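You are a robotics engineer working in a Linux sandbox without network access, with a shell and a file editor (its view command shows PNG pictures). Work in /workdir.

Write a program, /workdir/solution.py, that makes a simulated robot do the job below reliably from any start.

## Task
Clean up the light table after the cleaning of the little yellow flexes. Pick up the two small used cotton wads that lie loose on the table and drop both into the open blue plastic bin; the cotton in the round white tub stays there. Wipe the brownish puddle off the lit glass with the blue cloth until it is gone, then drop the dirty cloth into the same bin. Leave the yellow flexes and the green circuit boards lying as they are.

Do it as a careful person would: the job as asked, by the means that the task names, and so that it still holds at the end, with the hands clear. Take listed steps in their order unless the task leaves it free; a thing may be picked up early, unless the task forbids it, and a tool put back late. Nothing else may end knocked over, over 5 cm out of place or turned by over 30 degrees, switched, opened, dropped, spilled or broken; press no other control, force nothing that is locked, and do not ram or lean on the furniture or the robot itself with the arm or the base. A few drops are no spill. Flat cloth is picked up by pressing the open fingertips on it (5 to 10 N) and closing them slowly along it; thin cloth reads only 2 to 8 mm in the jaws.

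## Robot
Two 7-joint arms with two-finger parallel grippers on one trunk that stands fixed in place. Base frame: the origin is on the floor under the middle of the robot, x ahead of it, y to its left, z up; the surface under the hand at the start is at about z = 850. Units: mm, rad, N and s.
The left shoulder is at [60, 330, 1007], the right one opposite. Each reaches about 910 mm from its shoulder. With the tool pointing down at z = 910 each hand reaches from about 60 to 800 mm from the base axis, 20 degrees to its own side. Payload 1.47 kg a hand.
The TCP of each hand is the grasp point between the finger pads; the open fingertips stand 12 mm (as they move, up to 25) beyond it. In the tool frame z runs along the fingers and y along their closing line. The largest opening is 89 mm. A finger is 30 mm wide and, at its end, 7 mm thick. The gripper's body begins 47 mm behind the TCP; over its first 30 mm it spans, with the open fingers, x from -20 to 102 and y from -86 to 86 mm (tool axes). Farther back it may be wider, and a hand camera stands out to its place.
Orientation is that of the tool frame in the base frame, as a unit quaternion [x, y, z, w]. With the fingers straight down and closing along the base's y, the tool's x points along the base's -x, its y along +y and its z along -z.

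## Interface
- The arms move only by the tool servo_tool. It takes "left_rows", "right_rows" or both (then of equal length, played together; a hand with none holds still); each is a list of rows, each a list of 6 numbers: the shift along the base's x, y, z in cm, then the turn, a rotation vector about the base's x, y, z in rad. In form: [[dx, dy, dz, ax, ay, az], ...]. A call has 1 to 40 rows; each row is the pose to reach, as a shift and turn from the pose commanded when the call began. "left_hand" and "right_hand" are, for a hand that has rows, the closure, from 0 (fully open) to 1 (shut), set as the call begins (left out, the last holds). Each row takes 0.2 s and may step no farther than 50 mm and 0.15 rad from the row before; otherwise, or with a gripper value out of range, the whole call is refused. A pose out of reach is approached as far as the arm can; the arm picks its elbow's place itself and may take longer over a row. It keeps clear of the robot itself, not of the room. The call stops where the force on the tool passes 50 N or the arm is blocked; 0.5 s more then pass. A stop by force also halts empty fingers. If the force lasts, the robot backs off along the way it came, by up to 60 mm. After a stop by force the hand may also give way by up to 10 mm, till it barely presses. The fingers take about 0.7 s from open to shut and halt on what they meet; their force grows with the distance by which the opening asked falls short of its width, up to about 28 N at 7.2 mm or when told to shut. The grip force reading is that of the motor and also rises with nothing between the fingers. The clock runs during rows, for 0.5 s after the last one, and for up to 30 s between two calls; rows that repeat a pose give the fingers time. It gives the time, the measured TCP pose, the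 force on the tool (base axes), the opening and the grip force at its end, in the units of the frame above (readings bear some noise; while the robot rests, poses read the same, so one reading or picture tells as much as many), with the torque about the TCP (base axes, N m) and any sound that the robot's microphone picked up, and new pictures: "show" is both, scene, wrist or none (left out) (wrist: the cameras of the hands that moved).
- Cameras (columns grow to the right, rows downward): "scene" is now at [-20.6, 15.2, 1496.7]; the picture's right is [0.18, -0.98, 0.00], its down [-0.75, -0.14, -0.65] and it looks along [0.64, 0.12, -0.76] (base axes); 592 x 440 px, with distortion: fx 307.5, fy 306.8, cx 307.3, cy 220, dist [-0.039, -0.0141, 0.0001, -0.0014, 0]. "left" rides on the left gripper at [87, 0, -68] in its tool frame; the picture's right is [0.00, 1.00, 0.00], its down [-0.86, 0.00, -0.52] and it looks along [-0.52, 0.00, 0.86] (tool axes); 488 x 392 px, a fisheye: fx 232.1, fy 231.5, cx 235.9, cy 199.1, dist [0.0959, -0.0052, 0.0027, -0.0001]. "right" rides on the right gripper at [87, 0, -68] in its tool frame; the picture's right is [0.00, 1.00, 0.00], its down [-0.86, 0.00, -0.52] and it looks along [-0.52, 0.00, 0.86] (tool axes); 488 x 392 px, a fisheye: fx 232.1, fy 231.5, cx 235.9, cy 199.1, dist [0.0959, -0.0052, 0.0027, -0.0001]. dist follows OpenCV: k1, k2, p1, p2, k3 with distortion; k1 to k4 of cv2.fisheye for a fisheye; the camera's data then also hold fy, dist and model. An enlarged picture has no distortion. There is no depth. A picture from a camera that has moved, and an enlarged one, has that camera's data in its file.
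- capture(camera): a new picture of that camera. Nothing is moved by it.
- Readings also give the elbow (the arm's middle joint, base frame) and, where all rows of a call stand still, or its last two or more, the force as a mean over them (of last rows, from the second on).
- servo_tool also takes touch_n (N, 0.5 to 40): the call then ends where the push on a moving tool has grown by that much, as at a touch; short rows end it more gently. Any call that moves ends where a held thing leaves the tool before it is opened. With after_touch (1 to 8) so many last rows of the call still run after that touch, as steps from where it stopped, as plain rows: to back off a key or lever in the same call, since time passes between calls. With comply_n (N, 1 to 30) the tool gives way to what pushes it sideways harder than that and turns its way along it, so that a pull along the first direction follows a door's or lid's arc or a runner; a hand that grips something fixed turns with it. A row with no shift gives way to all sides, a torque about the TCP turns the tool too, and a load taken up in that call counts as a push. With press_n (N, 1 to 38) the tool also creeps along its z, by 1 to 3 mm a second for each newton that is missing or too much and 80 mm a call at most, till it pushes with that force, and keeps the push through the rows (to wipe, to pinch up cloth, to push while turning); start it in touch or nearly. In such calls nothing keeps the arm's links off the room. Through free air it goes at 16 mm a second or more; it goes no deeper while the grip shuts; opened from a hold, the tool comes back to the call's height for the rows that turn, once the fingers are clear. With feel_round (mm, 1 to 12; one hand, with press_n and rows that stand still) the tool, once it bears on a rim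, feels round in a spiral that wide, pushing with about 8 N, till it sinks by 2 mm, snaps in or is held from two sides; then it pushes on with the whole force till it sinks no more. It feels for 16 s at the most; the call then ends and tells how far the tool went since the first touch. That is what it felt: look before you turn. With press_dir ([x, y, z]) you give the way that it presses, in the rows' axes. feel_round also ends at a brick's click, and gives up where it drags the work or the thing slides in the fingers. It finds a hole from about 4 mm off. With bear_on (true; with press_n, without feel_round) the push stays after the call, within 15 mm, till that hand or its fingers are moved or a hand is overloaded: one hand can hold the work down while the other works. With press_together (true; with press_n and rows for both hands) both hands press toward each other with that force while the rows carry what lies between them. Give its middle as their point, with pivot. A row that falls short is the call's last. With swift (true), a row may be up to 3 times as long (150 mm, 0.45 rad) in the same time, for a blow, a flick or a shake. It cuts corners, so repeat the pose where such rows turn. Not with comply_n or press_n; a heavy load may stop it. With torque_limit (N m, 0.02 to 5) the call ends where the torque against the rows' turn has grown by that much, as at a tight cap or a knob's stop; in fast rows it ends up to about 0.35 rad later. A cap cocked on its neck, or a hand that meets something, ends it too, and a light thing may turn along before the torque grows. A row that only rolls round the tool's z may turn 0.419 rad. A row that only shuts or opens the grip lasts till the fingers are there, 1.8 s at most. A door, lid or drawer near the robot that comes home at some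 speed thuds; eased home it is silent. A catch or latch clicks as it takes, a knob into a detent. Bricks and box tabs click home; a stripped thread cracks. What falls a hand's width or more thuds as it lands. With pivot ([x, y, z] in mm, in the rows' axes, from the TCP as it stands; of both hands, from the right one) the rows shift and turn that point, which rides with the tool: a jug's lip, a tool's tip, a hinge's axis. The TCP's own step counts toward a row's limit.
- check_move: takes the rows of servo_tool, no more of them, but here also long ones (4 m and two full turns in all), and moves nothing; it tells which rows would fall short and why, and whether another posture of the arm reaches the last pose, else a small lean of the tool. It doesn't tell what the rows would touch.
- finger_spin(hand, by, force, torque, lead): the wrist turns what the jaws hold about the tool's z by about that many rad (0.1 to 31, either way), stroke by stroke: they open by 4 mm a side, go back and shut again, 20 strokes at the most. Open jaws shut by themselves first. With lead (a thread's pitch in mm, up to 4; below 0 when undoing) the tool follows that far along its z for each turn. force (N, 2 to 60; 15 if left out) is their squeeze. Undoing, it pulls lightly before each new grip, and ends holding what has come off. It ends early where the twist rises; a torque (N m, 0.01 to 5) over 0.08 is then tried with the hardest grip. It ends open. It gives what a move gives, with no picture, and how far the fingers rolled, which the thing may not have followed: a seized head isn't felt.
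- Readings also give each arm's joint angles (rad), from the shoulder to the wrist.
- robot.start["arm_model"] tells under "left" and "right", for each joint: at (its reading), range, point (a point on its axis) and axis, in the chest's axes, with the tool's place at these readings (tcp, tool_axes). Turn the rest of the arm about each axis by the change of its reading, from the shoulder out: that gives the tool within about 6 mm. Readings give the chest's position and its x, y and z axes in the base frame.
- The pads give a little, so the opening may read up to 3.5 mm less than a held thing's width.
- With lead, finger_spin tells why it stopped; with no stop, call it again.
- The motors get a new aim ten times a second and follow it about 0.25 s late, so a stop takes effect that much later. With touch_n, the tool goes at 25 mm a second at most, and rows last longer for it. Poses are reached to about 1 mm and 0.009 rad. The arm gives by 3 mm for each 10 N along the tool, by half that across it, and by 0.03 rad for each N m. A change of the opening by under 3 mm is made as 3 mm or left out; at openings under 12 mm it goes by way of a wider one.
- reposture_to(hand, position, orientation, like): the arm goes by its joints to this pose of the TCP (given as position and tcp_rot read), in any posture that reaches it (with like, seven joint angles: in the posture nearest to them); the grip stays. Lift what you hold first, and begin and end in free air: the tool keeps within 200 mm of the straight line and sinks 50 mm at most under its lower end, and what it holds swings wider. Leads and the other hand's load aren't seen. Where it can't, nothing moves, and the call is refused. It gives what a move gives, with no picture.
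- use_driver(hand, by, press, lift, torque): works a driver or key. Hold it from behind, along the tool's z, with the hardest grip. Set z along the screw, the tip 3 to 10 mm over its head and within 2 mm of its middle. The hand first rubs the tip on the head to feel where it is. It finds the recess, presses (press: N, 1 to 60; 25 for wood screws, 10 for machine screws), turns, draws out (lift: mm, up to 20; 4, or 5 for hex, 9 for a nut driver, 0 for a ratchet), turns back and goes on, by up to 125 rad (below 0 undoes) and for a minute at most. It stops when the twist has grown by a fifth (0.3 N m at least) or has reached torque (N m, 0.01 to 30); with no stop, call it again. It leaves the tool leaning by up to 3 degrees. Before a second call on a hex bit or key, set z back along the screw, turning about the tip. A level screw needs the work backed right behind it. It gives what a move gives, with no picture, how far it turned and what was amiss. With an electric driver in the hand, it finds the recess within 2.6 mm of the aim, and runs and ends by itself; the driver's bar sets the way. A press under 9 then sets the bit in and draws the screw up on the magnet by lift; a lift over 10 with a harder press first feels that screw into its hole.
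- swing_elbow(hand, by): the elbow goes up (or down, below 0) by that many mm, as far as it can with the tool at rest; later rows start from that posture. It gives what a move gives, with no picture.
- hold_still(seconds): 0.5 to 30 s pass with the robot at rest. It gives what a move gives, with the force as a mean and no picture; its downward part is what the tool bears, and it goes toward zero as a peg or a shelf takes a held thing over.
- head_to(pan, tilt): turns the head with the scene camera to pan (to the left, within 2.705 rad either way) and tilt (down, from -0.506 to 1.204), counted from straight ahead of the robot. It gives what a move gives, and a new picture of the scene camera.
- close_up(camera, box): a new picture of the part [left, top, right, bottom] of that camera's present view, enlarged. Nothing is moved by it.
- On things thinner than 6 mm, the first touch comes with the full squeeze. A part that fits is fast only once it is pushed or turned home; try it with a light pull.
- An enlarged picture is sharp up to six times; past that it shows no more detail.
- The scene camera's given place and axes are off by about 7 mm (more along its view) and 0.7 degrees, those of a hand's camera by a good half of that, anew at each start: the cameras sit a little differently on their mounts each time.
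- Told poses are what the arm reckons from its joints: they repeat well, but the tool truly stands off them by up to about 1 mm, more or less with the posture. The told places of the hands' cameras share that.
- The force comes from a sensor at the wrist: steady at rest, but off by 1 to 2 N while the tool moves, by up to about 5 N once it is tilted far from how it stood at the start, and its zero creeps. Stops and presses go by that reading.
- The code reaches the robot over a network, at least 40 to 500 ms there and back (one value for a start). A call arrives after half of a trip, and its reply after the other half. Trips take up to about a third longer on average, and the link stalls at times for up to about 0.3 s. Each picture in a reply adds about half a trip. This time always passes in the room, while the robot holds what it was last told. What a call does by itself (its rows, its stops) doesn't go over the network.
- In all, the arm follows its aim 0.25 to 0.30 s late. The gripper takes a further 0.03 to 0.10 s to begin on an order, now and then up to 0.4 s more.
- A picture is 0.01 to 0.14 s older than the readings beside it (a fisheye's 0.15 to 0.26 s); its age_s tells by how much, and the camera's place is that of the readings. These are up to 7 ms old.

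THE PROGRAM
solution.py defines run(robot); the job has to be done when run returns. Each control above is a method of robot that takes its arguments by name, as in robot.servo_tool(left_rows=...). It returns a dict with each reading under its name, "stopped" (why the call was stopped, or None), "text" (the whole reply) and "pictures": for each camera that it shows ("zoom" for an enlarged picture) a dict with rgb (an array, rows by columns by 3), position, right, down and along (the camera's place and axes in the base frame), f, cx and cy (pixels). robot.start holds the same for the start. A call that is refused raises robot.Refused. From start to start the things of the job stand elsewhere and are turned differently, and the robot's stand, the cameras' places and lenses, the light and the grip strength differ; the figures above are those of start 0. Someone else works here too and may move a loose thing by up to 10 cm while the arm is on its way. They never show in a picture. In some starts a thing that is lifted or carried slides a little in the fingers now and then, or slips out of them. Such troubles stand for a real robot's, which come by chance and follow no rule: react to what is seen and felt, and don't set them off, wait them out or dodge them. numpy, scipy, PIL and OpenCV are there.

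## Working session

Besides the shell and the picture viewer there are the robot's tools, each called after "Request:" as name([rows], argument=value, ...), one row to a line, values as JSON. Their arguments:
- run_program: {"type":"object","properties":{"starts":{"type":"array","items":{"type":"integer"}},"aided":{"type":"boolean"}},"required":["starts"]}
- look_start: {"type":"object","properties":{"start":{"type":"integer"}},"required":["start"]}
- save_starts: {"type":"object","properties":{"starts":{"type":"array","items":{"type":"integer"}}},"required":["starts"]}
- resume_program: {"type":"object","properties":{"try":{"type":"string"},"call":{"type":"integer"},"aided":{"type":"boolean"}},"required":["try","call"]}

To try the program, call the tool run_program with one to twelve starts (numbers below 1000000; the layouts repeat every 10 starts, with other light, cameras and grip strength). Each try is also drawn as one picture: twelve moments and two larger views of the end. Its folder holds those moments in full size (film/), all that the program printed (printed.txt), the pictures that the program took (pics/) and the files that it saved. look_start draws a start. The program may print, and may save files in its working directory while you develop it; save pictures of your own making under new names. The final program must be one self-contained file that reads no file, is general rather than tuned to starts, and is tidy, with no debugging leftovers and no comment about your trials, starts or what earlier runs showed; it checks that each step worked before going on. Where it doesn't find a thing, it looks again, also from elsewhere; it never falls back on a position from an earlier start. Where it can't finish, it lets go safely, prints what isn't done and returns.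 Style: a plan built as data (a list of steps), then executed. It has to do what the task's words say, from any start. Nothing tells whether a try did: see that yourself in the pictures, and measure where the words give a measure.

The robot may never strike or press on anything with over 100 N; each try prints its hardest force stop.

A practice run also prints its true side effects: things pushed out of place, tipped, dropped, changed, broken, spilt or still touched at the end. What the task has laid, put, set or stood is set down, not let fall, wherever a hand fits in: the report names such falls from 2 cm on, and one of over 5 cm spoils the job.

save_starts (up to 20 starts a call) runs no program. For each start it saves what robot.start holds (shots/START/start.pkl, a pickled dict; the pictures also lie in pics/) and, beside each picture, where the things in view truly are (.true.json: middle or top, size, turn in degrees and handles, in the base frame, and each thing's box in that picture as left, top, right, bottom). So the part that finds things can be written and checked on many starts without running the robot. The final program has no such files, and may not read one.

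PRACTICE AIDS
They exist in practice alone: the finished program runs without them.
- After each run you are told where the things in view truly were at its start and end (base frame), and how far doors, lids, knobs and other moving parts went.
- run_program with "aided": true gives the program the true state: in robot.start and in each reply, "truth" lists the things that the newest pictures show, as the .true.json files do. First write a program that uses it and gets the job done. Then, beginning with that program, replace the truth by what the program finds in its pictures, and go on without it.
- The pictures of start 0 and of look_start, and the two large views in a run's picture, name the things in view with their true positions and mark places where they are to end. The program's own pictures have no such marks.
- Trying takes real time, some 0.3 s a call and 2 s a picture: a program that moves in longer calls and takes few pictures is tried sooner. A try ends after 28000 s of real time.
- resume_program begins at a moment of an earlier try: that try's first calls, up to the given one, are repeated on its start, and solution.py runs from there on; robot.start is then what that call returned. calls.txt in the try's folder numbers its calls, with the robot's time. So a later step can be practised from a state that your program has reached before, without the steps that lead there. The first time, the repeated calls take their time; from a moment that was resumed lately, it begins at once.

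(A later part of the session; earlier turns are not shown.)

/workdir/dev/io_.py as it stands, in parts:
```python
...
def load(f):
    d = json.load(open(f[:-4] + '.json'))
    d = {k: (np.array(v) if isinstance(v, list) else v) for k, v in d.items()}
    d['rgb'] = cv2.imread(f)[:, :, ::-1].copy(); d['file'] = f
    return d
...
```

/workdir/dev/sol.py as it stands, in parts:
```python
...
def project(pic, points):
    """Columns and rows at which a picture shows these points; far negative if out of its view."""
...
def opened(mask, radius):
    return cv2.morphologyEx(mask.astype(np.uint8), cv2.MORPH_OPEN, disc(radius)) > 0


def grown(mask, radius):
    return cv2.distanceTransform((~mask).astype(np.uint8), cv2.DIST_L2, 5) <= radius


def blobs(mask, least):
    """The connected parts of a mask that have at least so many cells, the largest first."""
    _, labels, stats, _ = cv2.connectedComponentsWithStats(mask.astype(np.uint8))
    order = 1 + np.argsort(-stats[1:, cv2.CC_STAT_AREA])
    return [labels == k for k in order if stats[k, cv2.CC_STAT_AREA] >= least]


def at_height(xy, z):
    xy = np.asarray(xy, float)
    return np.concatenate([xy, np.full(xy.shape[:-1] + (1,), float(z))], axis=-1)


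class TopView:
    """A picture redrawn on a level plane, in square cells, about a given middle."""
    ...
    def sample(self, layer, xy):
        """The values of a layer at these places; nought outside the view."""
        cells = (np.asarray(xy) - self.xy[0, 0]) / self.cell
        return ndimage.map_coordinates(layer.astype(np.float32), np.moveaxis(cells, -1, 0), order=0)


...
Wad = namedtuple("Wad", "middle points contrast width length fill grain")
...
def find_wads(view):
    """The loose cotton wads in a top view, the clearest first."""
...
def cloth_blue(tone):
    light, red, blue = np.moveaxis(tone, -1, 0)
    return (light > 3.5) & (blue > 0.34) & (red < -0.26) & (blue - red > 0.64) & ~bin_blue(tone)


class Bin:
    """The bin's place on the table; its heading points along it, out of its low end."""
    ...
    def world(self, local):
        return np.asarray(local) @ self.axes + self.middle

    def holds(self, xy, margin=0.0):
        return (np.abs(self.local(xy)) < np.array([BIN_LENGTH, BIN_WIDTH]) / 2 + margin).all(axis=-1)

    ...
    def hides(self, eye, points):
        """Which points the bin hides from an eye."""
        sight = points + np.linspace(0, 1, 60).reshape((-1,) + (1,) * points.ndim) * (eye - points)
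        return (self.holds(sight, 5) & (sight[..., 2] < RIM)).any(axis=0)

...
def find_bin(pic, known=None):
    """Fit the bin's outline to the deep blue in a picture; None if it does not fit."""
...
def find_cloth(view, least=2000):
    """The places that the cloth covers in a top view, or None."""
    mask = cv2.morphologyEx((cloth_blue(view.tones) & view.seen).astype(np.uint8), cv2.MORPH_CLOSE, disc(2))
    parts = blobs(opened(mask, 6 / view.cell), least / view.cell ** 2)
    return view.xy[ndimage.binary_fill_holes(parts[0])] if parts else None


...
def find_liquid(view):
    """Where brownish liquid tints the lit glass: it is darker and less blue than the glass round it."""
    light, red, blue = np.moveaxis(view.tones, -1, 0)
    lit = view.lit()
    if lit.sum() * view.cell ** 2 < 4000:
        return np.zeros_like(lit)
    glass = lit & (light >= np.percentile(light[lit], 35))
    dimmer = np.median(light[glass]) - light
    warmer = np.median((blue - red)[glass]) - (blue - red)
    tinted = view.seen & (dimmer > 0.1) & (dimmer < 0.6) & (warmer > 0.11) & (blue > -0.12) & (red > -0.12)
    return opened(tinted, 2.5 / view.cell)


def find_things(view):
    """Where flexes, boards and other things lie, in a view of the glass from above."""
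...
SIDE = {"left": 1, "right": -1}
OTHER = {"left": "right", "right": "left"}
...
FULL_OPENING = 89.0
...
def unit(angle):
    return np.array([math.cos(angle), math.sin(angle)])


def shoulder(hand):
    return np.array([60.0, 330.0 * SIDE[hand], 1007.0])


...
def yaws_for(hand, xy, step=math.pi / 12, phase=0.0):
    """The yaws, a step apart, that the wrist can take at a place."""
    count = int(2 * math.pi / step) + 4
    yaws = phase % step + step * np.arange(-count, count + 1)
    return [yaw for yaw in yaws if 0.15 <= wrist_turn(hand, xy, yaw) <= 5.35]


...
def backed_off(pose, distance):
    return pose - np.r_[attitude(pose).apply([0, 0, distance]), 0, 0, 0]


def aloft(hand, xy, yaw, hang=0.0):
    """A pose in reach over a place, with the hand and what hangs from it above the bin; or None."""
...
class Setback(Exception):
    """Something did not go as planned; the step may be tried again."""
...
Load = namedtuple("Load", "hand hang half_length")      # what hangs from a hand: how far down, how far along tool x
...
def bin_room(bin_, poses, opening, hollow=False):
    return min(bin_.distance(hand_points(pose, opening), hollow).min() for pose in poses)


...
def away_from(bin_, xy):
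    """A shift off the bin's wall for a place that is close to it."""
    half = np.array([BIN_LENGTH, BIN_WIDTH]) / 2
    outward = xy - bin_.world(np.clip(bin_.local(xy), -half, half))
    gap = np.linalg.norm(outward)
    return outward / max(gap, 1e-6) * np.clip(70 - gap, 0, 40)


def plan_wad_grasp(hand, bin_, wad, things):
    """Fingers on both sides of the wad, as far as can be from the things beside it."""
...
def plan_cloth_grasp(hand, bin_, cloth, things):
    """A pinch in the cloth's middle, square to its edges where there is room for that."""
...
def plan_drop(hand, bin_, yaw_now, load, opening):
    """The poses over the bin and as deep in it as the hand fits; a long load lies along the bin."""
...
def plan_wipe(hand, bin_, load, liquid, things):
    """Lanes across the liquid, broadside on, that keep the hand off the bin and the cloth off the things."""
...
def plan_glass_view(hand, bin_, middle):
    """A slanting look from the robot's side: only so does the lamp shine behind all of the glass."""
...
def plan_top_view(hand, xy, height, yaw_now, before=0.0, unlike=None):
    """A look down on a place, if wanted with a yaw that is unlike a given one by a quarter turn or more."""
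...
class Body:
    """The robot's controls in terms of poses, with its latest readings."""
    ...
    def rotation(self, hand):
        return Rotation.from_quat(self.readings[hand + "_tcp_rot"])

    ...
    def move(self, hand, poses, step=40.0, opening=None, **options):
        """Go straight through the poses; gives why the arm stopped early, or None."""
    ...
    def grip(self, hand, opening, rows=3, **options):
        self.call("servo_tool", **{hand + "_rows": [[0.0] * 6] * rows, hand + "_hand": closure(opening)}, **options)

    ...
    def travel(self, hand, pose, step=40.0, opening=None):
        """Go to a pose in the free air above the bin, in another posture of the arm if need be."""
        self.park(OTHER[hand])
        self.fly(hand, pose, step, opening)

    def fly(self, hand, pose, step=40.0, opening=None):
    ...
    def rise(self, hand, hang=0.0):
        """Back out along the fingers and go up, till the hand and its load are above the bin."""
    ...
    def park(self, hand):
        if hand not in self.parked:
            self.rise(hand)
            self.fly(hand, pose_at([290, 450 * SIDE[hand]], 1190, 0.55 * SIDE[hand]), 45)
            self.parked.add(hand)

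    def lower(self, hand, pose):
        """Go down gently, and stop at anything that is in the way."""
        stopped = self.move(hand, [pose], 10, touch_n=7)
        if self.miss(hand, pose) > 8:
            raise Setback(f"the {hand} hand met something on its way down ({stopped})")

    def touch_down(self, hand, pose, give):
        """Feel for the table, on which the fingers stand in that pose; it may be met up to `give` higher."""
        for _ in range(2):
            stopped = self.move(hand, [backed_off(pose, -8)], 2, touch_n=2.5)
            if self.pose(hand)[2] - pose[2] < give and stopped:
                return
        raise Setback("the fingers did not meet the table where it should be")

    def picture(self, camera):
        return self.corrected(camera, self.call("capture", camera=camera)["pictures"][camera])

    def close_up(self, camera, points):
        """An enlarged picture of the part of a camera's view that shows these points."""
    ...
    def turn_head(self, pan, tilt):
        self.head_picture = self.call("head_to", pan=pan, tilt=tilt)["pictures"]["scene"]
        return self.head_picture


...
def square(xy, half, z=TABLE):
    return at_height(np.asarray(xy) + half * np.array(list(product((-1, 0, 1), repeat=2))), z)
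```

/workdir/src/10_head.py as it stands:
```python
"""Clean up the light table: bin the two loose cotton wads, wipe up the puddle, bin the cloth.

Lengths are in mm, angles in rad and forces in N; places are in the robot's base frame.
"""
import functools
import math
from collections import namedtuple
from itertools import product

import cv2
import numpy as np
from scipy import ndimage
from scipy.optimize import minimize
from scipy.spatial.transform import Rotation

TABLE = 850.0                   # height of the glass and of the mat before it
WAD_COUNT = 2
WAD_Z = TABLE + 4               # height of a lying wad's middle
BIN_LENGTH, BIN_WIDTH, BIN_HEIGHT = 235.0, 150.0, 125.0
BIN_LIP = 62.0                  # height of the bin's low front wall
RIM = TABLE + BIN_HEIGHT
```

View /workdir/view/a.png

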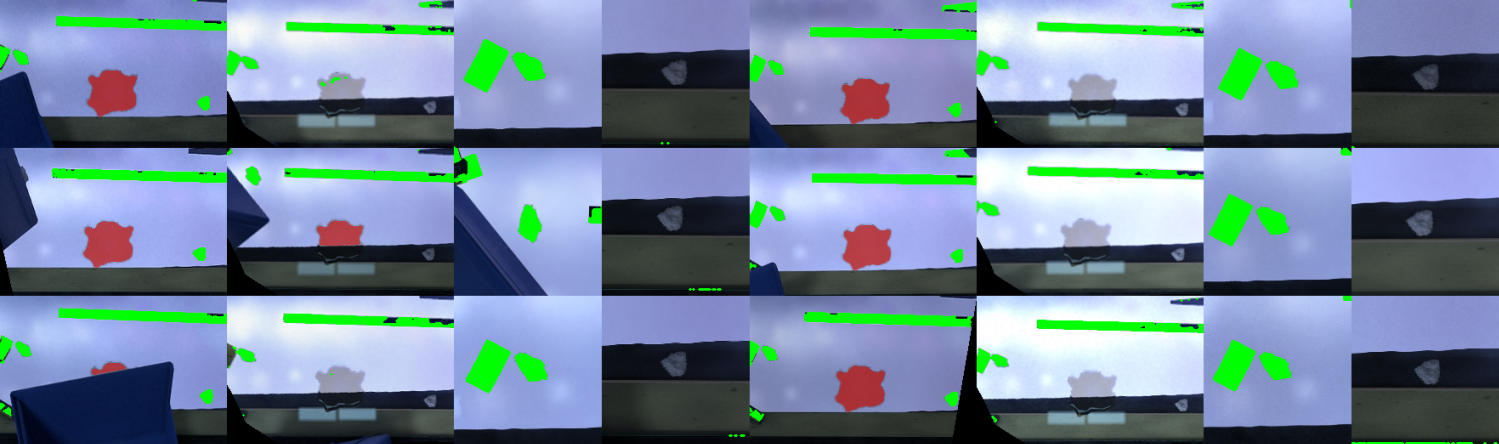

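```bash
cd /workdir; python3 - <<'E'
s=open('src/50_glass.py').read()
s=s.replace("""    warmer = np.median((blue - red)[glass]) - (blue - red)
    tinted = view.seen & (dimmer > 0.1) & (dimmer < 0.6) & (warmer > 0.11) & (blue > -0.12) & (red > -0.12)
""","""    warm = blue - red < max(np.median((blue - red)[glass]) - 0.11, 0.17)
    tinted = view.seen & (dimmer > 0.12) & (dimmer < 0.6) & warm & (blue > -0.12) & (red > -0.12)
""")
open('src/50_glass.py','w').write(s)
E
cat > src/80_job.py <<'E'

# ---------------------------------------------------------------- the job

class Job:
    """What is known of the table, and the actions and checks that the plan is made of."""

    def __init__(self, robot):
        self.body = Body(robot)
        self.bin = None
        self.bounds = None          # lowest and highest x and y of the table
        self.sightings = []         # places where a wad was seen and which are still to be visited
        self.false_leads = []       # places where a close look showed none
        self.wads_in_bin = 0
        self.puddle = None          # the places that it covered at first
        self.liquid = None          # the places that are still wet
        self.things = None          # the places of what lies near the puddle
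        self.load = None            # the cloth, while a hand holds it
        self.cloth_place = None
        self.cloth_in_bin = False

    # ---- looking over the table

    def survey(self):
        """With both arms aside, find the table and the bin with the head's camera."""
        for hand in SIDE:
            self.body.park(hand)
        for pan, tilt in ((0.0, 0.85), (0.4, 0.9), (-0.4, 0.9)):
            pic = self.body.turn_head(pan, tilt)
            view = TopView(pic, (700, 100), (500, 1000), 4.0)
            glass = blobs(view.lit(), 30000 / view.cell ** 2)
            found = find_bin(pic)
            if glass and found:
                lit = view.xy[np.any(glass, axis=0)]
                self.bounds = np.array([lit.min(axis=0) - [340, 40], lit.max(axis=0) + 40])
                self.bin = found
                return pic
        raise Setback("the lit table with the blue bin is not in view")

    def workable(self, xy):
        """Which places are on the table, outside the bin, and near enough to a shoulder."""
        near = [np.linalg.norm(xy - shoulder(hand)[:2], axis=-1) < 770 for hand in SIDE]
        on_top = ((xy > self.bounds[0]) & (xy < self.bounds[1])).all(axis=-1)
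        return on_top & (near[0] | near[1]) & ~self.bin.holds(xy)

    def grid(self, step):
        places = np.array(list(product(*(np.arange(*ends, step) for ends in self.bounds.T))))
        return places[self.workable(places)]

    def head_views(self):
        """Enlarged views of the table from the head, the lit glass first."""
        for x, y in product((640, 330), (-10, 400, -420)):
            if self.workable(square((x, y), 170)[:, :2]).any():
                try:
                    pic = self.body.close_up("scene", square((x, y), (190, 245)))
                except Setback:
                    continue
                yield TopView(pic, (x, y), (220, 270), 1.0, WAD_Z)

    def hand_views(self):
        """Views from above with the hands' cameras: first behind the bin, then all over the table."""
        places = self.grid(20)
        hidden = places[self.bin.hides(self.body.head_picture["position"], at_height(places, TABLE))]
        spots = [hidden.mean(axis=0)] if len(hidden) else []
        spots += sorted(self.grid(230) + 90, key=lambda xy: (xy[1] < 0, abs(xy[1])))
        for xy in spots:
            hand = "left" if xy[1] > 0 else "right"
            try:
                self.body.travel(hand, plan_top_view(hand, xy, 290, self.body.pose(hand)[3], before=50))
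            except Setback:
                continue
            yield TopView(self.body.picture(hand), xy, 260, 1.0, WAD_Z)

    def hand_for(self, *places):
        """The hand that best reaches these places and the bin, for which it can lean farther."""
        def strain(hand):
            reach = [np.linalg.norm(xy - shoulder(hand)[:2]) for xy in places]
            return max(*reach, np.linalg.norm(self.bin.middle - shoulder(hand)[:2]) - 100)
        return min(SIDE, key=strain)

    def look_into_bin(self, hand):
        """Measure the bin's place afresh from above it; gives the picture."""
        for _ in range(3):
            self.body.travel(hand, plan_top_view(hand, self.bin.middle, 330, self.body.pose(hand)[3], before=40), 30)
            pic = self.body.picture(hand)
            found = find_bin(pic, self.bin)
            if found is None:
                break
            shift, self.bin = np.linalg.norm(found.middle - self.bin.middle), found
            if shift < 45:
                return pic
        raise Setback("the bin is not where it was")

    def approach(self, hand, plan, place):
        """Plan a grasp and go down till just above it; next to the bin, measure the bin first."""
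        if self.bin.holds(place, 150):
            self.look_into_bin(hand)
        grasp = plan()
        self.body.travel(hand, grasp.hover, opening=grasp.opening)
        self.body.lower(hand, grasp.near)
        return grasp

    def drop_in_bin(self, load):
        """Carry a load over the bin, lower it in and let it go; gives a picture of the bin afterwards."""
        hand = load.hand
        for _ in range(3):
            hover, deep = plan_drop(hand, self.bin, self.body.pose(hand)[3], load, 45)
            self.body.travel(hand, hover, 25)
            found = find_bin(self.body.picture(hand), self.bin)
            if found is None:
                self.look_into_bin(hand)
                continue
            shift = np.linalg.norm(found.world([90, 0]) - self.bin.world([90, 0])) + np.linalg.norm(
                found.middle - self.bin.middle)
            self.bin = found
            if shift < 12:
                break
        else:
            raise Setback("the bin's place is unsure")
        self.body.lower(hand, deep)
        for opening in (14, 28, 45):
            self.body.grip(hand, opening, rows=2)
        self.load = None
        self.body.move(hand, [hover], 20)
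        return self.look_into_bin(hand)

    # ---- the wads

    def find_loose_wads(self):
        """Look for the wads that are still to be binned, with the head and then with the hands."""
        self.survey()
        fresh, doubtful = [], []
        for view in itertools.chain(self.head_views(), self.hand_views()):
            for wad in find_wads(view):
                if self.workable(wad.middle) and not close_to(wad.middle, [other.middle for other in fresh], 35):
                    (doubtful if close_to(wad.middle, self.false_leads, 25) else fresh).append(wad)
            if sum(wad.contrast > 2 for wad in fresh) >= WAD_COUNT - self.wads_in_bin:
                break
        ranked = sorted(fresh, key=lambda wad: -wad.contrast) + doubtful[:1]
        self.sightings = [wad.middle for wad in ranked[:WAD_COUNT - self.wads_in_bin]]
        if not self.sightings:
            raise Setback("no loose wad is in view")

    def measure_wad(self, hand, guess):
        """Look down on a wad with two yaws: their disagreement tells how the camera sits on the hand."""
        looks = []
        for _ in range(5):
            unlike = looks[0][0][3] if looks else None
            pose = plan_top_view(hand, guess, 250, self.body.pose(hand)[3], unlike=unlike)
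            self.body.travel(hand, pose, opening=FULL_OPENING)
            view = TopView(self.body.close_up(hand, square(guess, 70)), guess, 75, 0.5, WAD_Z)
            wad = self.nearest_wad(view, guess)
            if wad is None or np.linalg.norm(wad.middle - guess) > (15 if looks else 35):
                wad = wad or self.nearest_wad(TopView(self.body.picture(hand), guess, 160, 1.0, WAD_Z), guess)
                if wad is None:
                    break
                guess, looks = wad.middle, []
                continue
            guess = wad.middle
            looks.append((pose, wad, self.body.rotation(hand).as_matrix()[:2, :2]))
            if len(looks) == 2:
                (_, first, axes1), (_, second, axes2) = looks
                shift = np.linalg.solve(axes1 - axes2, second.middle - first.middle)
                self.body.camera_shift[hand][:2] += shift
                things = view.xy[find_things(view) & (distance_from(view.xy, wad.points) > 4)]
                offset = axes2 @ shift
                return wad._replace(middle=wad.middle + offset, points=wad.points + offset), things[::5] + offset
        self.false_leads.append(guess)
        raise Setback("no wad lies where one was seen")

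    def nearest_wad(self, view, xy):
        wads = [wad for wad in find_wads(view) if self.workable(wad.middle)]
        return min(wads, key=lambda wad: np.linalg.norm(wad.middle - xy), default=None)

    def bin_a_wad(self):
        if not self.sightings:
            self.find_loose_wads()
        guess = self.sightings.pop(0)
        hand = self.hand_for(guess)
        wad, things = self.measure_wad(hand, guess)
        grasp = self.approach(hand, lambda: plan_wad_grasp(hand, self.bin, wad, things), wad.middle)
        view = TopView(self.body.close_up(hand, square(wad.middle, 45)), wad.middle, 50, 0.5, WAD_Z)
        still = self.nearest_wad(view, wad.middle)
        if still is None or np.linalg.norm(still.middle - wad.middle) > 9:
            self.sightings.insert(0, wad.middle)
            raise Setback("the wad has moved")
        self.body.touch_down(hand, grasp.touch, 6)
        self.body.grip(hand, 0, rows=5, press_n=2)
        self.body.move(hand, [grasp.near], 10)
        self.body.move(hand, [grasp.hover], 20)
        pic = self.drop_in_bin(Load(hand, 0.0, 0.0))
        before, self.wads_in_bin = self.wads_in_bin, self.count_wads(hand)
        if self.wads_in_bin <= before:
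            self.sightings = []
            raise Setback("the wad did not land in the bin")

    def count_wads(self, hand):
        """How many wads lie in the bin, which the hand's camera looks into."""
        floor = at_height(self.bin.world(square((0, 0), (BIN_LENGTH / 2, BIN_WIDTH / 2))[:, :2]), TABLE)
        view = TopView(self.body.close_up(hand, floor), self.bin.middle, 145, 1.0, WAD_Z + 3)
        light, red, blue = np.moveaxis(view.tones, -1, 0)
        inside = self.bin.holds(view.xy) & view.seen
        grey = inside & (blue - red < 0.5) & (light > np.median(light[inside]) - 0.1)
        return sum(1 + (part.sum() > 520) for part in blobs(opened(grey, 3), 100))

    # ---- the puddle

    def find_puddle(self):
        self.survey()
        for view in itertools.chain(self.head_views(), self.hand_views()):
            for part in blobs(find_liquid(view) & self.workable(view.xy), 450 / view.cell ** 2)[:2]:
                guess = view.xy[part].mean(axis=0)
                self.inspect_glass(self.hand_for(guess), guess)
                if len(self.liquid) * GLASS_CELL ** 2 > 800:
                    self.puddle = self.liquid
                    return
        raise Setback("no puddle is in view")

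    def inspect_glass(self, hand, middle):
        """Look at the glass round a place with a hand's camera, and note the liquid and the things there."""
        self.body.fly(hand, plan_glass_view(hand, self.bin, middle), opening=FULL_OPENING)
        view = TopView(self.body.close_up(hand, square(middle + [40, 0], (110, 150))), middle, 200, GLASS_CELL)
        wet = find_liquid(view) & (np.linalg.norm(view.xy - middle, axis=-1) < 130)
        if view.sample(view.lit() | wet, square(middle, 25)[:, :2]).mean() < 0.6:
            raise Setback("the glass is hidden there")
        self.liquid = view.xy[np.any([wet & False] + blobs(wet, 30 / GLASS_CELL ** 2), axis=0)]
        self.things = view.xy[find_things(view) & ~grown(wet, 4)][::5]

    def wipe(self):
        if self.puddle is None:
            self.find_puddle()
        middle = self.puddle.mean(axis=0)
        if not self.holds_cloth():
            self.pick_up_cloth(middle)
        hand, hang = self.load.hand, self.load.hang
        stops = plan_wipe(hand, self.bin, self.load, self.liquid, self.things)
        first = (stops[0] + stops[-1]) / 2
        self.body.travel(hand, self.over(hand, first[:2] + away_from(self.bin, first[:2]), first[3]), 25)
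        self.body.lower(hand, backed_off(first, 22))
        self.body.touch_down(hand, first, 16)
        lanes = [stops[k:k + 2] for k in range(0, len(stops), 2)]
        way = [stop for k, lane in enumerate(lanes) for stop in (lane[::-1] if k % 2 else lane)]
        for stop in way + way[-2::-1] + [first]:
            pose = np.r_[stop[:2], self.body.pose(hand)[2], stop[3:]]
            stopped = self.body.move(hand, [pose], 11, press_n=6)
            if stopped:
                raise Setback(f"the wiping was interrupted ({stopped})")
        self.body.rise(hand, hang)
        aside = (330, 260 * SIDE[hand])
        yaw = min(yaws_for(hand, aside), key=lambda yaw: abs(yaw - first[3]))
        self.body.travel(hand, self.over(hand, aside, yaw), 25)
        self.inspect_glass(OTHER[hand], middle)
        if len(self.liquid):
            raise Setback("some of the puddle is left")

    def glass_is_clean(self):
        return self.puddle is not None and not len(self.liquid)

    # ---- the cloth

    def over(self, hand, xy, yaw):
        pose = aloft(hand, xy, yaw, self.load.hang)
        if pose is None:
            raise Setback("that place is out of reach")
        return pose

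    def holds_cloth(self):
        if self.load and self.body.opening(self.load.hand) < 1.5:
            self.load = None
        return self.load is not None

    def find_the_cloth(self):
        """Roughly where the cloth lies, seen with the head or else with the hands."""
        head = TopView(self.survey(), self.bounds.mean(axis=0), np.ptp(self.bounds, axis=0) / 2, 2.0, TABLE + 2)
        for view in itertools.chain([head], self.hand_views()):
            view.seen &= self.workable(view.xy)
            cloth = find_cloth(view)
            if cloth is not None:
                return cloth.mean(axis=0)
        raise Setback("the cloth is not in view")

    def pick_up_cloth(self, *then):
        guess = self.find_the_cloth()
        hand = self.hand_for(guess, *then)
        for _ in range(3):
            self.body.travel(hand, plan_top_view(hand, guess, 280, self.body.pose(hand)[3], before=60),
                             opening=FULL_OPENING)
            view = TopView(self.body.picture(hand), guess, 230, 1.5, TABLE + 2)
            view.seen &= ~self.bin.holds(view.xy, -10)
            cloth = find_cloth(view)
            if cloth is None:
                raise Setback("the cloth is not where it was seen")
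            shift, guess = np.linalg.norm(cloth.mean(axis=0) - guess), cloth.mean(axis=0)
            if shift < 40:
                break
        things = view.xy[find_things(view) & (distance_from(view.xy, cloth) > 4)][::3]
        grasp = self.approach(hand, lambda: plan_cloth_grasp(hand, self.bin, cloth, things), guess)
        if not self.cloth_is_at(hand, cloth):
            raise Setback("the cloth has moved")
        self.body.touch_down(hand, grasp.touch, 18)
        for opening in [*np.arange(grasp.opening, 15, -13), 0]:
            self.body.grip(hand, opening, press_n=7)
        offsets = cloth - grasp.touch[:2]
        self.load = Load(hand, 10 + np.linalg.norm(offsets, axis=1).max() * 0.8,
                         np.abs(offsets @ unit(grasp.touch[3])).max())
        self.body.move(hand, [grasp.near], 10)
        self.body.move(hand, [grasp.hover], 15)
        self.body.rise(hand, self.load.hang)
        if not self.holds_cloth():
            raise Setback("the cloth did not come up")

    def cloth_is_at(self, hand, cloth):
        """Whether the cloth, as far as the hand's camera sees it, still covers these places."""
        pic = self.body.picture(hand)
        view = TopView(pic, cloth.mean(axis=0), 170, 2.0, TABLE + 2)
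        _, rows = project(pic, at_height(view.xy, TABLE))
        clear = view.seen & (rows < 0.56 * pic["rgb"].shape[0]) & ~self.bin.holds(view.xy, 10)
        expected, seen = (distance_from(view.xy, cloth) < 2) & clear, cloth_blue(view.tones) & clear
        return (expected & seen).sum() > 0.7 * (expected | seen).sum()

    def bin_the_cloth(self):
        if not self.holds_cloth():
            self.pick_up_cloth()
        pic = self.drop_in_bin(self.load)
        view = TopView(pic, self.bin.middle, 260, 2.0, TABLE + 20)
        cloth = find_cloth(view, 1200)
        self.cloth_in_bin = cloth is not None and self.bin.holds(cloth, 15).mean() > 0.9
        if not self.cloth_in_bin:
            raise Setback("the cloth did not land in the bin")

    # ---- between tries and at the end

    def recover(self):
        """Bring the hands back into the free air."""
        for hand in SIDE:
            self.body.rise(hand, self.load.hang if self.load and self.load.hand == hand else 0.0)

    def clear_hands(self):
        for hand in SIDE:
            self.body.park(hand)

    def hands_are_clear(self):
        return self.load is None and len(self.body.parked) == len(SIDE)


def close_to(xy, places, distance):
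    return any(np.linalg.norm(xy - place) < distance for place in places)


def distance_from(xy, points):
    return cKDTree(points).query(xy, distance_upper_bound=30)[0]

E
cat > src/90_plan.py <<'E'

# ---------------------------------------------------------------- the plan

Step = namedtuple("Step", "aim action done tries")

PLAN = [
    Step("the first cotton wad is in the bin", Job.bin_a_wad, lambda job: job.wads_in_bin >= 1, 6),
    Step("the second cotton wad is in the bin", Job.bin_a_wad, lambda job: job.wads_in_bin >= WAD_COUNT, 6),
    Step("the puddle is wiped off the glass", Job.wipe, Job.glass_is_clean, 7),
    Step("the cloth is in the bin", Job.bin_the_cloth, lambda job: job.cloth_in_bin, 6),
    Step("the hands are clear", Job.clear_hands, Job.hands_are_clear, 2),
]


def carry_out(job, step):
    """Try a step till its check holds; gives whether it does."""
    for attempt in range(step.tries):
        if step.done(job):
            break
        try:
            if attempt:
                job.recover()
            step.action(job)
        except Setback as setback:
            print(f"Setback: {setback}.")
    return step.done(job)


def run(robot):
    job = Job(robot)
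    for step in PLAN:
        print("Done:" if carry_out(job, step) else "NOT done:", step.aim + ".")
E
cat > dev/trace.py <<'E'


# development trace
import time as _time
def _log(*a):
    with open('log.txt', 'a') as f: print(*a, file=f)
_call = Body.call
def _traced(self, control, **a):
    rep = _call(self, control, **a); self.n = getattr(self, 'n', 0) + 1
    h = a.get('hand') or ('left' if 'left_rows' in a else 'right' if 'right_rows' in a else None)
    if h:
        o = {k: v for k, v in a.items() if k in ('touch_n', 'press_n', h + '_hand')}
        _log(f"{self.n} t={rep['t']} {control[:5]} {h} n={len(a.get(h + '_rows', []))} {o} p={self.pose(h)[:3].round(0)} {self.pose(h)[3:].round(2)} F={rep[h + '_wrist_force']} w={rep[h + '_grip_width']} gf={rep[h + '_finger_force']} j={np.round(rep[h + '_joint angles'], 1).tolist()} {(rep['stopped'] or '')[:130]} {rep.get('sound', '')}")
    else: _log(self.n, control, a)
    for t in rep.get('truth', []):
        if 'wad' in t['name'] or 'bin' in t['name'] or 'cloth' in t['name']:
            old = _seen.get(t['name'])
            if old is None or np.linalg.norm(np.subtract(old, t['centre'])) > 3: _log('      TRUTH', t['name'], t['centre'], t.get('yaw', ''))
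            _seen[t['name']] = t['centre']
    return rep
_seen = {}
Body.call = _traced
def _brief(r):
    if isinstance(r, Bin): return f"Bin({r.middle.round(1)}, {math.degrees(r.heading) + 90:.0f}, fit {r.fit:.2f})"
    if isinstance(r, Wad): return f"Wad({r.middle.round(1)} c={r.contrast:.1f} {r.width:.0f}x{r.length:.0f})"
    if isinstance(r, np.ndarray): return str(r.round(2).tolist()) if r.size < 10 else f"{len(r)} pts at {r.mean(axis=0).round(0) if len(r) else ''}"
    if isinstance(r, (list, tuple)): return '[' + ', '.join(map(_brief, r)) + ']'
    return str(r)[:60] if not isinstance(r, dict) else 'pic'
def _wrap(f, name):
    def g(*a, **k):
        t = _time.process_time()
        try: r = f(*a, **k)
        except Setback as e:
            _log('   >', name, 'SETBACK', e); raise
        _log('   >', name, _brief(r), f"({_time.process_time() - t:.1f}s)"); return r
    return g
for _n in ('find_bin', 'find_wads', 'find_cloth', 'plan_wad_grasp', 'plan_cloth_grasp', 'plan_drop', 'plan_wipe'):
    globals()[_n] = _wrap(globals()[_n], _n)
for _n in ('measure_wad', 'count_wads', 'inspect_glass', 'cloth_is_at', 'pick_up_cloth'):
    setattr(Job, _n, _wrap(getattr(Job, _n), _n))
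_print = print
def print(*a):
    _log('#####', *a); _print(*a)
E
cat > dev/build.sh <<'E'
#!/bin/bash
# build.sh: dev/sol.py only; build.sh trace: solution.py with the trace; build.sh go: plain solution.py
cd /workdir; cat src/[0-9]*.py > dev/sol.py; python3 -m py_compile dev/sol.py || exit 1
[ "$1" = go ] && cp dev/sol.py solution.py
[ "$1" = trace ] && cat dev/sol.py dev/trace.py > solution.py
true
E
python3 - <<'E'
s=open('/workdir/src/10_head.py').read()
s=s.replace("import functools\n","import functools\nimport itertools\n").replace("from scipy.spatial.transform","from scipy.spatial import cKDTree\nfrom scipy.spatial.transform").replace("RIM = TABLE + BIN_HEIGHT\n","RIM = TABLE + BIN_HEIGHT\nGLASS_CELL = 1.5                # grain of the maps of the glass\n")
open('/workdir/src/10_head.py','w').write(s)
s=open('/workdir/src/70_body.py').read()
s=s.replace("np.asarray(xy) + half * np.array","np.asarray(xy) + np.asarray(half) * np.array")
open('/workdir/src/70_body.py','w').write(s)
E
dev/build.sh trace; python3 -c "
import sys; sys.path.insert(0,'dev')
import sol as S, numpy as np, math, time
b=S.Bin(572,355,math.radians(129))
pts=np.array([[666+x,250+y] for x in range(-13,14) for y in range(-8,9)],float)
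w=S.Wad(pts.mean(0),pts,3,17,27,.7,0)
t=time.time(); g=S.plan_wad_grasp('left',b,w,np.zeros((0,2))); print(g,time.time()-t, S.bin_room(b,[g.touch],g.opening))
t=time.time(); print(S.plan_drop('left',b,0,S.Load('left',90,73),45),S.plan_drop('right',b,0,S.Load('right',0,0),45),time.time()-t)
b=S.Bin(380,60,math.radians(-79))
liq=np.array([[555+x,55+y] for x in range(-45,46,2) for y in range(-50,51,2)],float); th=np.array([[663,y] for y in range(-200,100,3)],float)
t=time.time(); print(np.round(S.plan_wipe('right',b,S.Load('right',90,73),liq,th),2),time.time()-t)
print(S.plan_glass_view('left',b,liq.mean(0)),S.plan_glass_view('right',b,liq.mean(0)))
"
```

```text
Grasp(hover=array([ 694.65074252,  213.05319435, 1031.        ,    2.35619449,
          0.        ,    0.        ]), near=array([ 6.75397324e+02,  2.36829187e+02,  9.01282404e+02,  2.35619449e+00,
       -1.10000000e-01,  1.90525589e-01]), touch=array([ 6.72778568e+02,  2.41365004e+02,  8.77860865e+02,  2.35619449e+00,
       -1.10000000e-01,  1.90525589e-01]), opening=np.float64(47.698484809834994)) 1.8000173568725586 10.531391943969709
(array([ 577.03456313,  348.78283231, 1095.        ,    2.25147474,
          0.        ,    0.        ]), array([577.03456313, 348.78283231, 965.        ,   2.25147474,
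         0.        ,   0.        ])) (array([5.81439806e+02, 3.43342811e+02, 1.05164413e+03, 6.80678408e-01,
       5.14313139e-01, 6.64140042e-01]), array([5.70784106e+02, 3.29582951e+02, 9.95000000e+02, 6.80678408e-01,
       4.71453711e-01, 6.08795038e-01])) 0.36325788497924805
[[570.    90.   875.02  -3.14   0.     0.  ]
 [570.    20.   875.02  -3.14   0.     0.  ]
 [555.    90.   875.02  -3.14   0.     0.  ]
 [555.    20.   875.02  -3.14   0.     0.  ]
 [540.    90.   875.02  -3.14   0.     0.  ]
 [540.    20.   875.02  -3.14   0.     0.  ]] 1.0082886219024658
[ 3.71337873e+02  2.81567121e+02  1.12118400e+03  5.23598776e+00
  4.41165313e-01 -5.20286813e-01] [ 3.37163981e+02 -1.57970002e+02  1.10863041e+03 -4.71238898e+00
  5.91165313e-01  4.80094434e-01]
```

```bash
cd /workdir && ls && wc -l src/*.py dev/*.py && cat dev/build.sh && cat src/10_head.py src/20_pictures.py
```

```text
dev
pics
runs
shots
solution.py
src
start0
view
    25 src/10_head.py
    84 src/20_pictures.py
    72 src/30_wads.py
   116 src/40_bin.py
    26 src/50_glass.py
   138 src/60_geometry.py
   182 src/65_planning.py
   158 src/70_body.py
   351 src/80_job.py
    32 src/90_plan.py
    23 dev/cam.py
    16 dev/io_.py
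    37 dev/lib0.py
    10 dev/mont.py
  1184 dev/sol.py
    19 dev/summ.py
    13 dev/t1.py
    22 dev/t2.py
    42 dev/t3.py
    25 dev/t4.py
    10 dev/t5.py
    43 dev/trace.py
  2628 total
#!/bin/bash
# build.sh: dev/sol.py only; build.sh trace: solution.py with the trace; build.sh go: plain solution.py
cd /workdir; cat src/[0-9]*.py > dev/sol.py; python3 -m py_compile dev/sol.py || exit 1
[ "$1" = go ] && cp dev/sol.py solution.py
[ "$1" = trace ] && cat dev/sol.py dev/trace.py > solution.py
true
"""Clean up the light table: bin the two loose cotton wads, wipe up the puddle, bin the cloth.

Lengths are in mm, angles in rad and forces in N; places are in the robot's base frame.
"""
import functools
import itertools
import math
from collections import namedtuple
from itertools import product

import cv2
import numpy as np
from scipy import ndimage
from scipy.optimize import minimize
from scipy.spatial import cKDTree
from scipy.spatial.transform import Rotation

TABLE = 850.0                   # height of the glass and of the mat before it
WAD_COUNT = 2
WAD_Z = TABLE + 4               # height of a lying wad's middle
BIN_LENGTH, BIN_WIDTH, BIN_HEIGHT = 235.0, 150.0, 125.0
BIN_LIP = 62.0                  # height of the bin's low front wall
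RIM = TABLE + BIN_HEIGHT
GLASS_CELL = 1.5                # grain of the maps of the glass


# ---------------------------------------------------------------- pictures

def project(pic, points):
    """Columns and rows at which a picture shows these points; far negative if out of its view."""
    ray = np.asarray(points, float) - pic["position"]
    x, y, z = ray @ pic["right"], ray @ pic["down"], ray @ pic["along"]
    off = np.maximum(np.hypot(x, y), 1e-9)
    angle = np.arctan2(off, z)
    k = pic.get("dist")
    if pic.get("model") == "fisheye":
        in_view = angle < 1.08
        a2 = angle ** 2
        radius = angle * (1 + a2 * (k[0] + a2 * (k[1] + a2 * (k[2] + a2 * k[3]))))
        u, v = x / off * radius, y / off * radius
    else:
        in_view = angle < 0.95
        depth = np.where(in_view, z, 1e9)
        u, v = x / depth, y / depth
        if k is not None:
            r2 = u * u + v * v
            gain = 1 + r2 * (k[0] + r2 * (k[1] + r2 * k[4]))
            u, v = (u * gain + 2 * k[2] * u * v + k[3] * (r2 + 2 * u * u),
                    v * gain + 2 * k[3] * u * v + k[2] * (r2 + 2 * v * v))
    return (np.where(in_view, pic["f"] * u + pic["cx"], -999.0),
            np.where(in_view, pic.get("fy", pic["f"]) * v + pic["cy"], -999.0))


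def tones(rgb):
    """Log brightness, redness and blueness: differences of these do not depend on the exposure."""
    red, green, blue = np.moveaxis(np.log(rgb.astype(np.float32) + 6), -1, 0)
    return np.dstack([(red + green + blue) / 3, red - green, blue - green])


def disc(radius):
    size = 2 * int(round(radius)) + 1
    return cv2.getStructuringElement(cv2.MORPH_ELLIPSE, (size, size))


def opened(mask, radius):
    return cv2.morphologyEx(mask.astype(np.uint8), cv2.MORPH_OPEN, disc(radius)) > 0


def grown(mask, radius):
    return cv2.distanceTransform((~mask).astype(np.uint8), cv2.DIST_L2, 5) <= radius


def blobs(mask, least):
    """The connected parts of a mask that have at least so many cells, the largest first."""
    _, labels, stats, _ = cv2.connectedComponentsWithStats(mask.astype(np.uint8))
    order = 1 + np.argsort(-stats[1:, cv2.CC_STAT_AREA])
    return [labels == k for k in order if stats[k, cv2.CC_STAT_AREA] >= least]


def at_height(xy, z):
    xy = np.asarray(xy, float)
    return np.concatenate([xy, np.full(xy.shape[:-1] + (1,), float(z))], axis=-1)


class TopView:
    """A picture redrawn on a level plane, in square cells, about a given middle."""

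    def __init__(self, pic, middle, half, cell, z=TABLE):
        axes = [m + np.arange(-h, h, cell) for m, h in zip(middle, np.broadcast_to(half, 2))]
        self.xy = np.dstack(np.meshgrid(*axes, indexing="ij"))
        self.cell = cell
        u, v = (a.astype(np.float32) for a in project(pic, at_height(self.xy, z)))
        rows, columns = pic["rgb"].shape[:2]
        self.seen = (u > 0) & (v > 0) & (u < columns - 1) & (v < rows - 1)
        self.rgb = cv2.remap(pic["rgb"], u, v, cv2.INTER_LINEAR, borderMode=cv2.BORDER_REPLICATE)
        self.tones = cv2.GaussianBlur(tones(self.rgb), (0, 0), max(0.8, 0.7 / cell))


    def lit(self):
        """Where the lit glass shows."""
        light = self.tones[..., 0]
        level = np.percentile(light[self.seen], 97) if self.seen.any() else 0.0
        return self.seen & (light > max(level - 0.42, math.log(115))) & (self.tones[..., 1] > -0.2)

    def sample(self, layer, xy):
        """The values of a layer at these places; nought outside the view."""
        cells = (np.asarray(xy) - self.xy[0, 0]) / self.cell
        return ndimage.map_coordinates(layer.astype(np.float32), np.moveaxis(cells, -1, 0), order=0)
```

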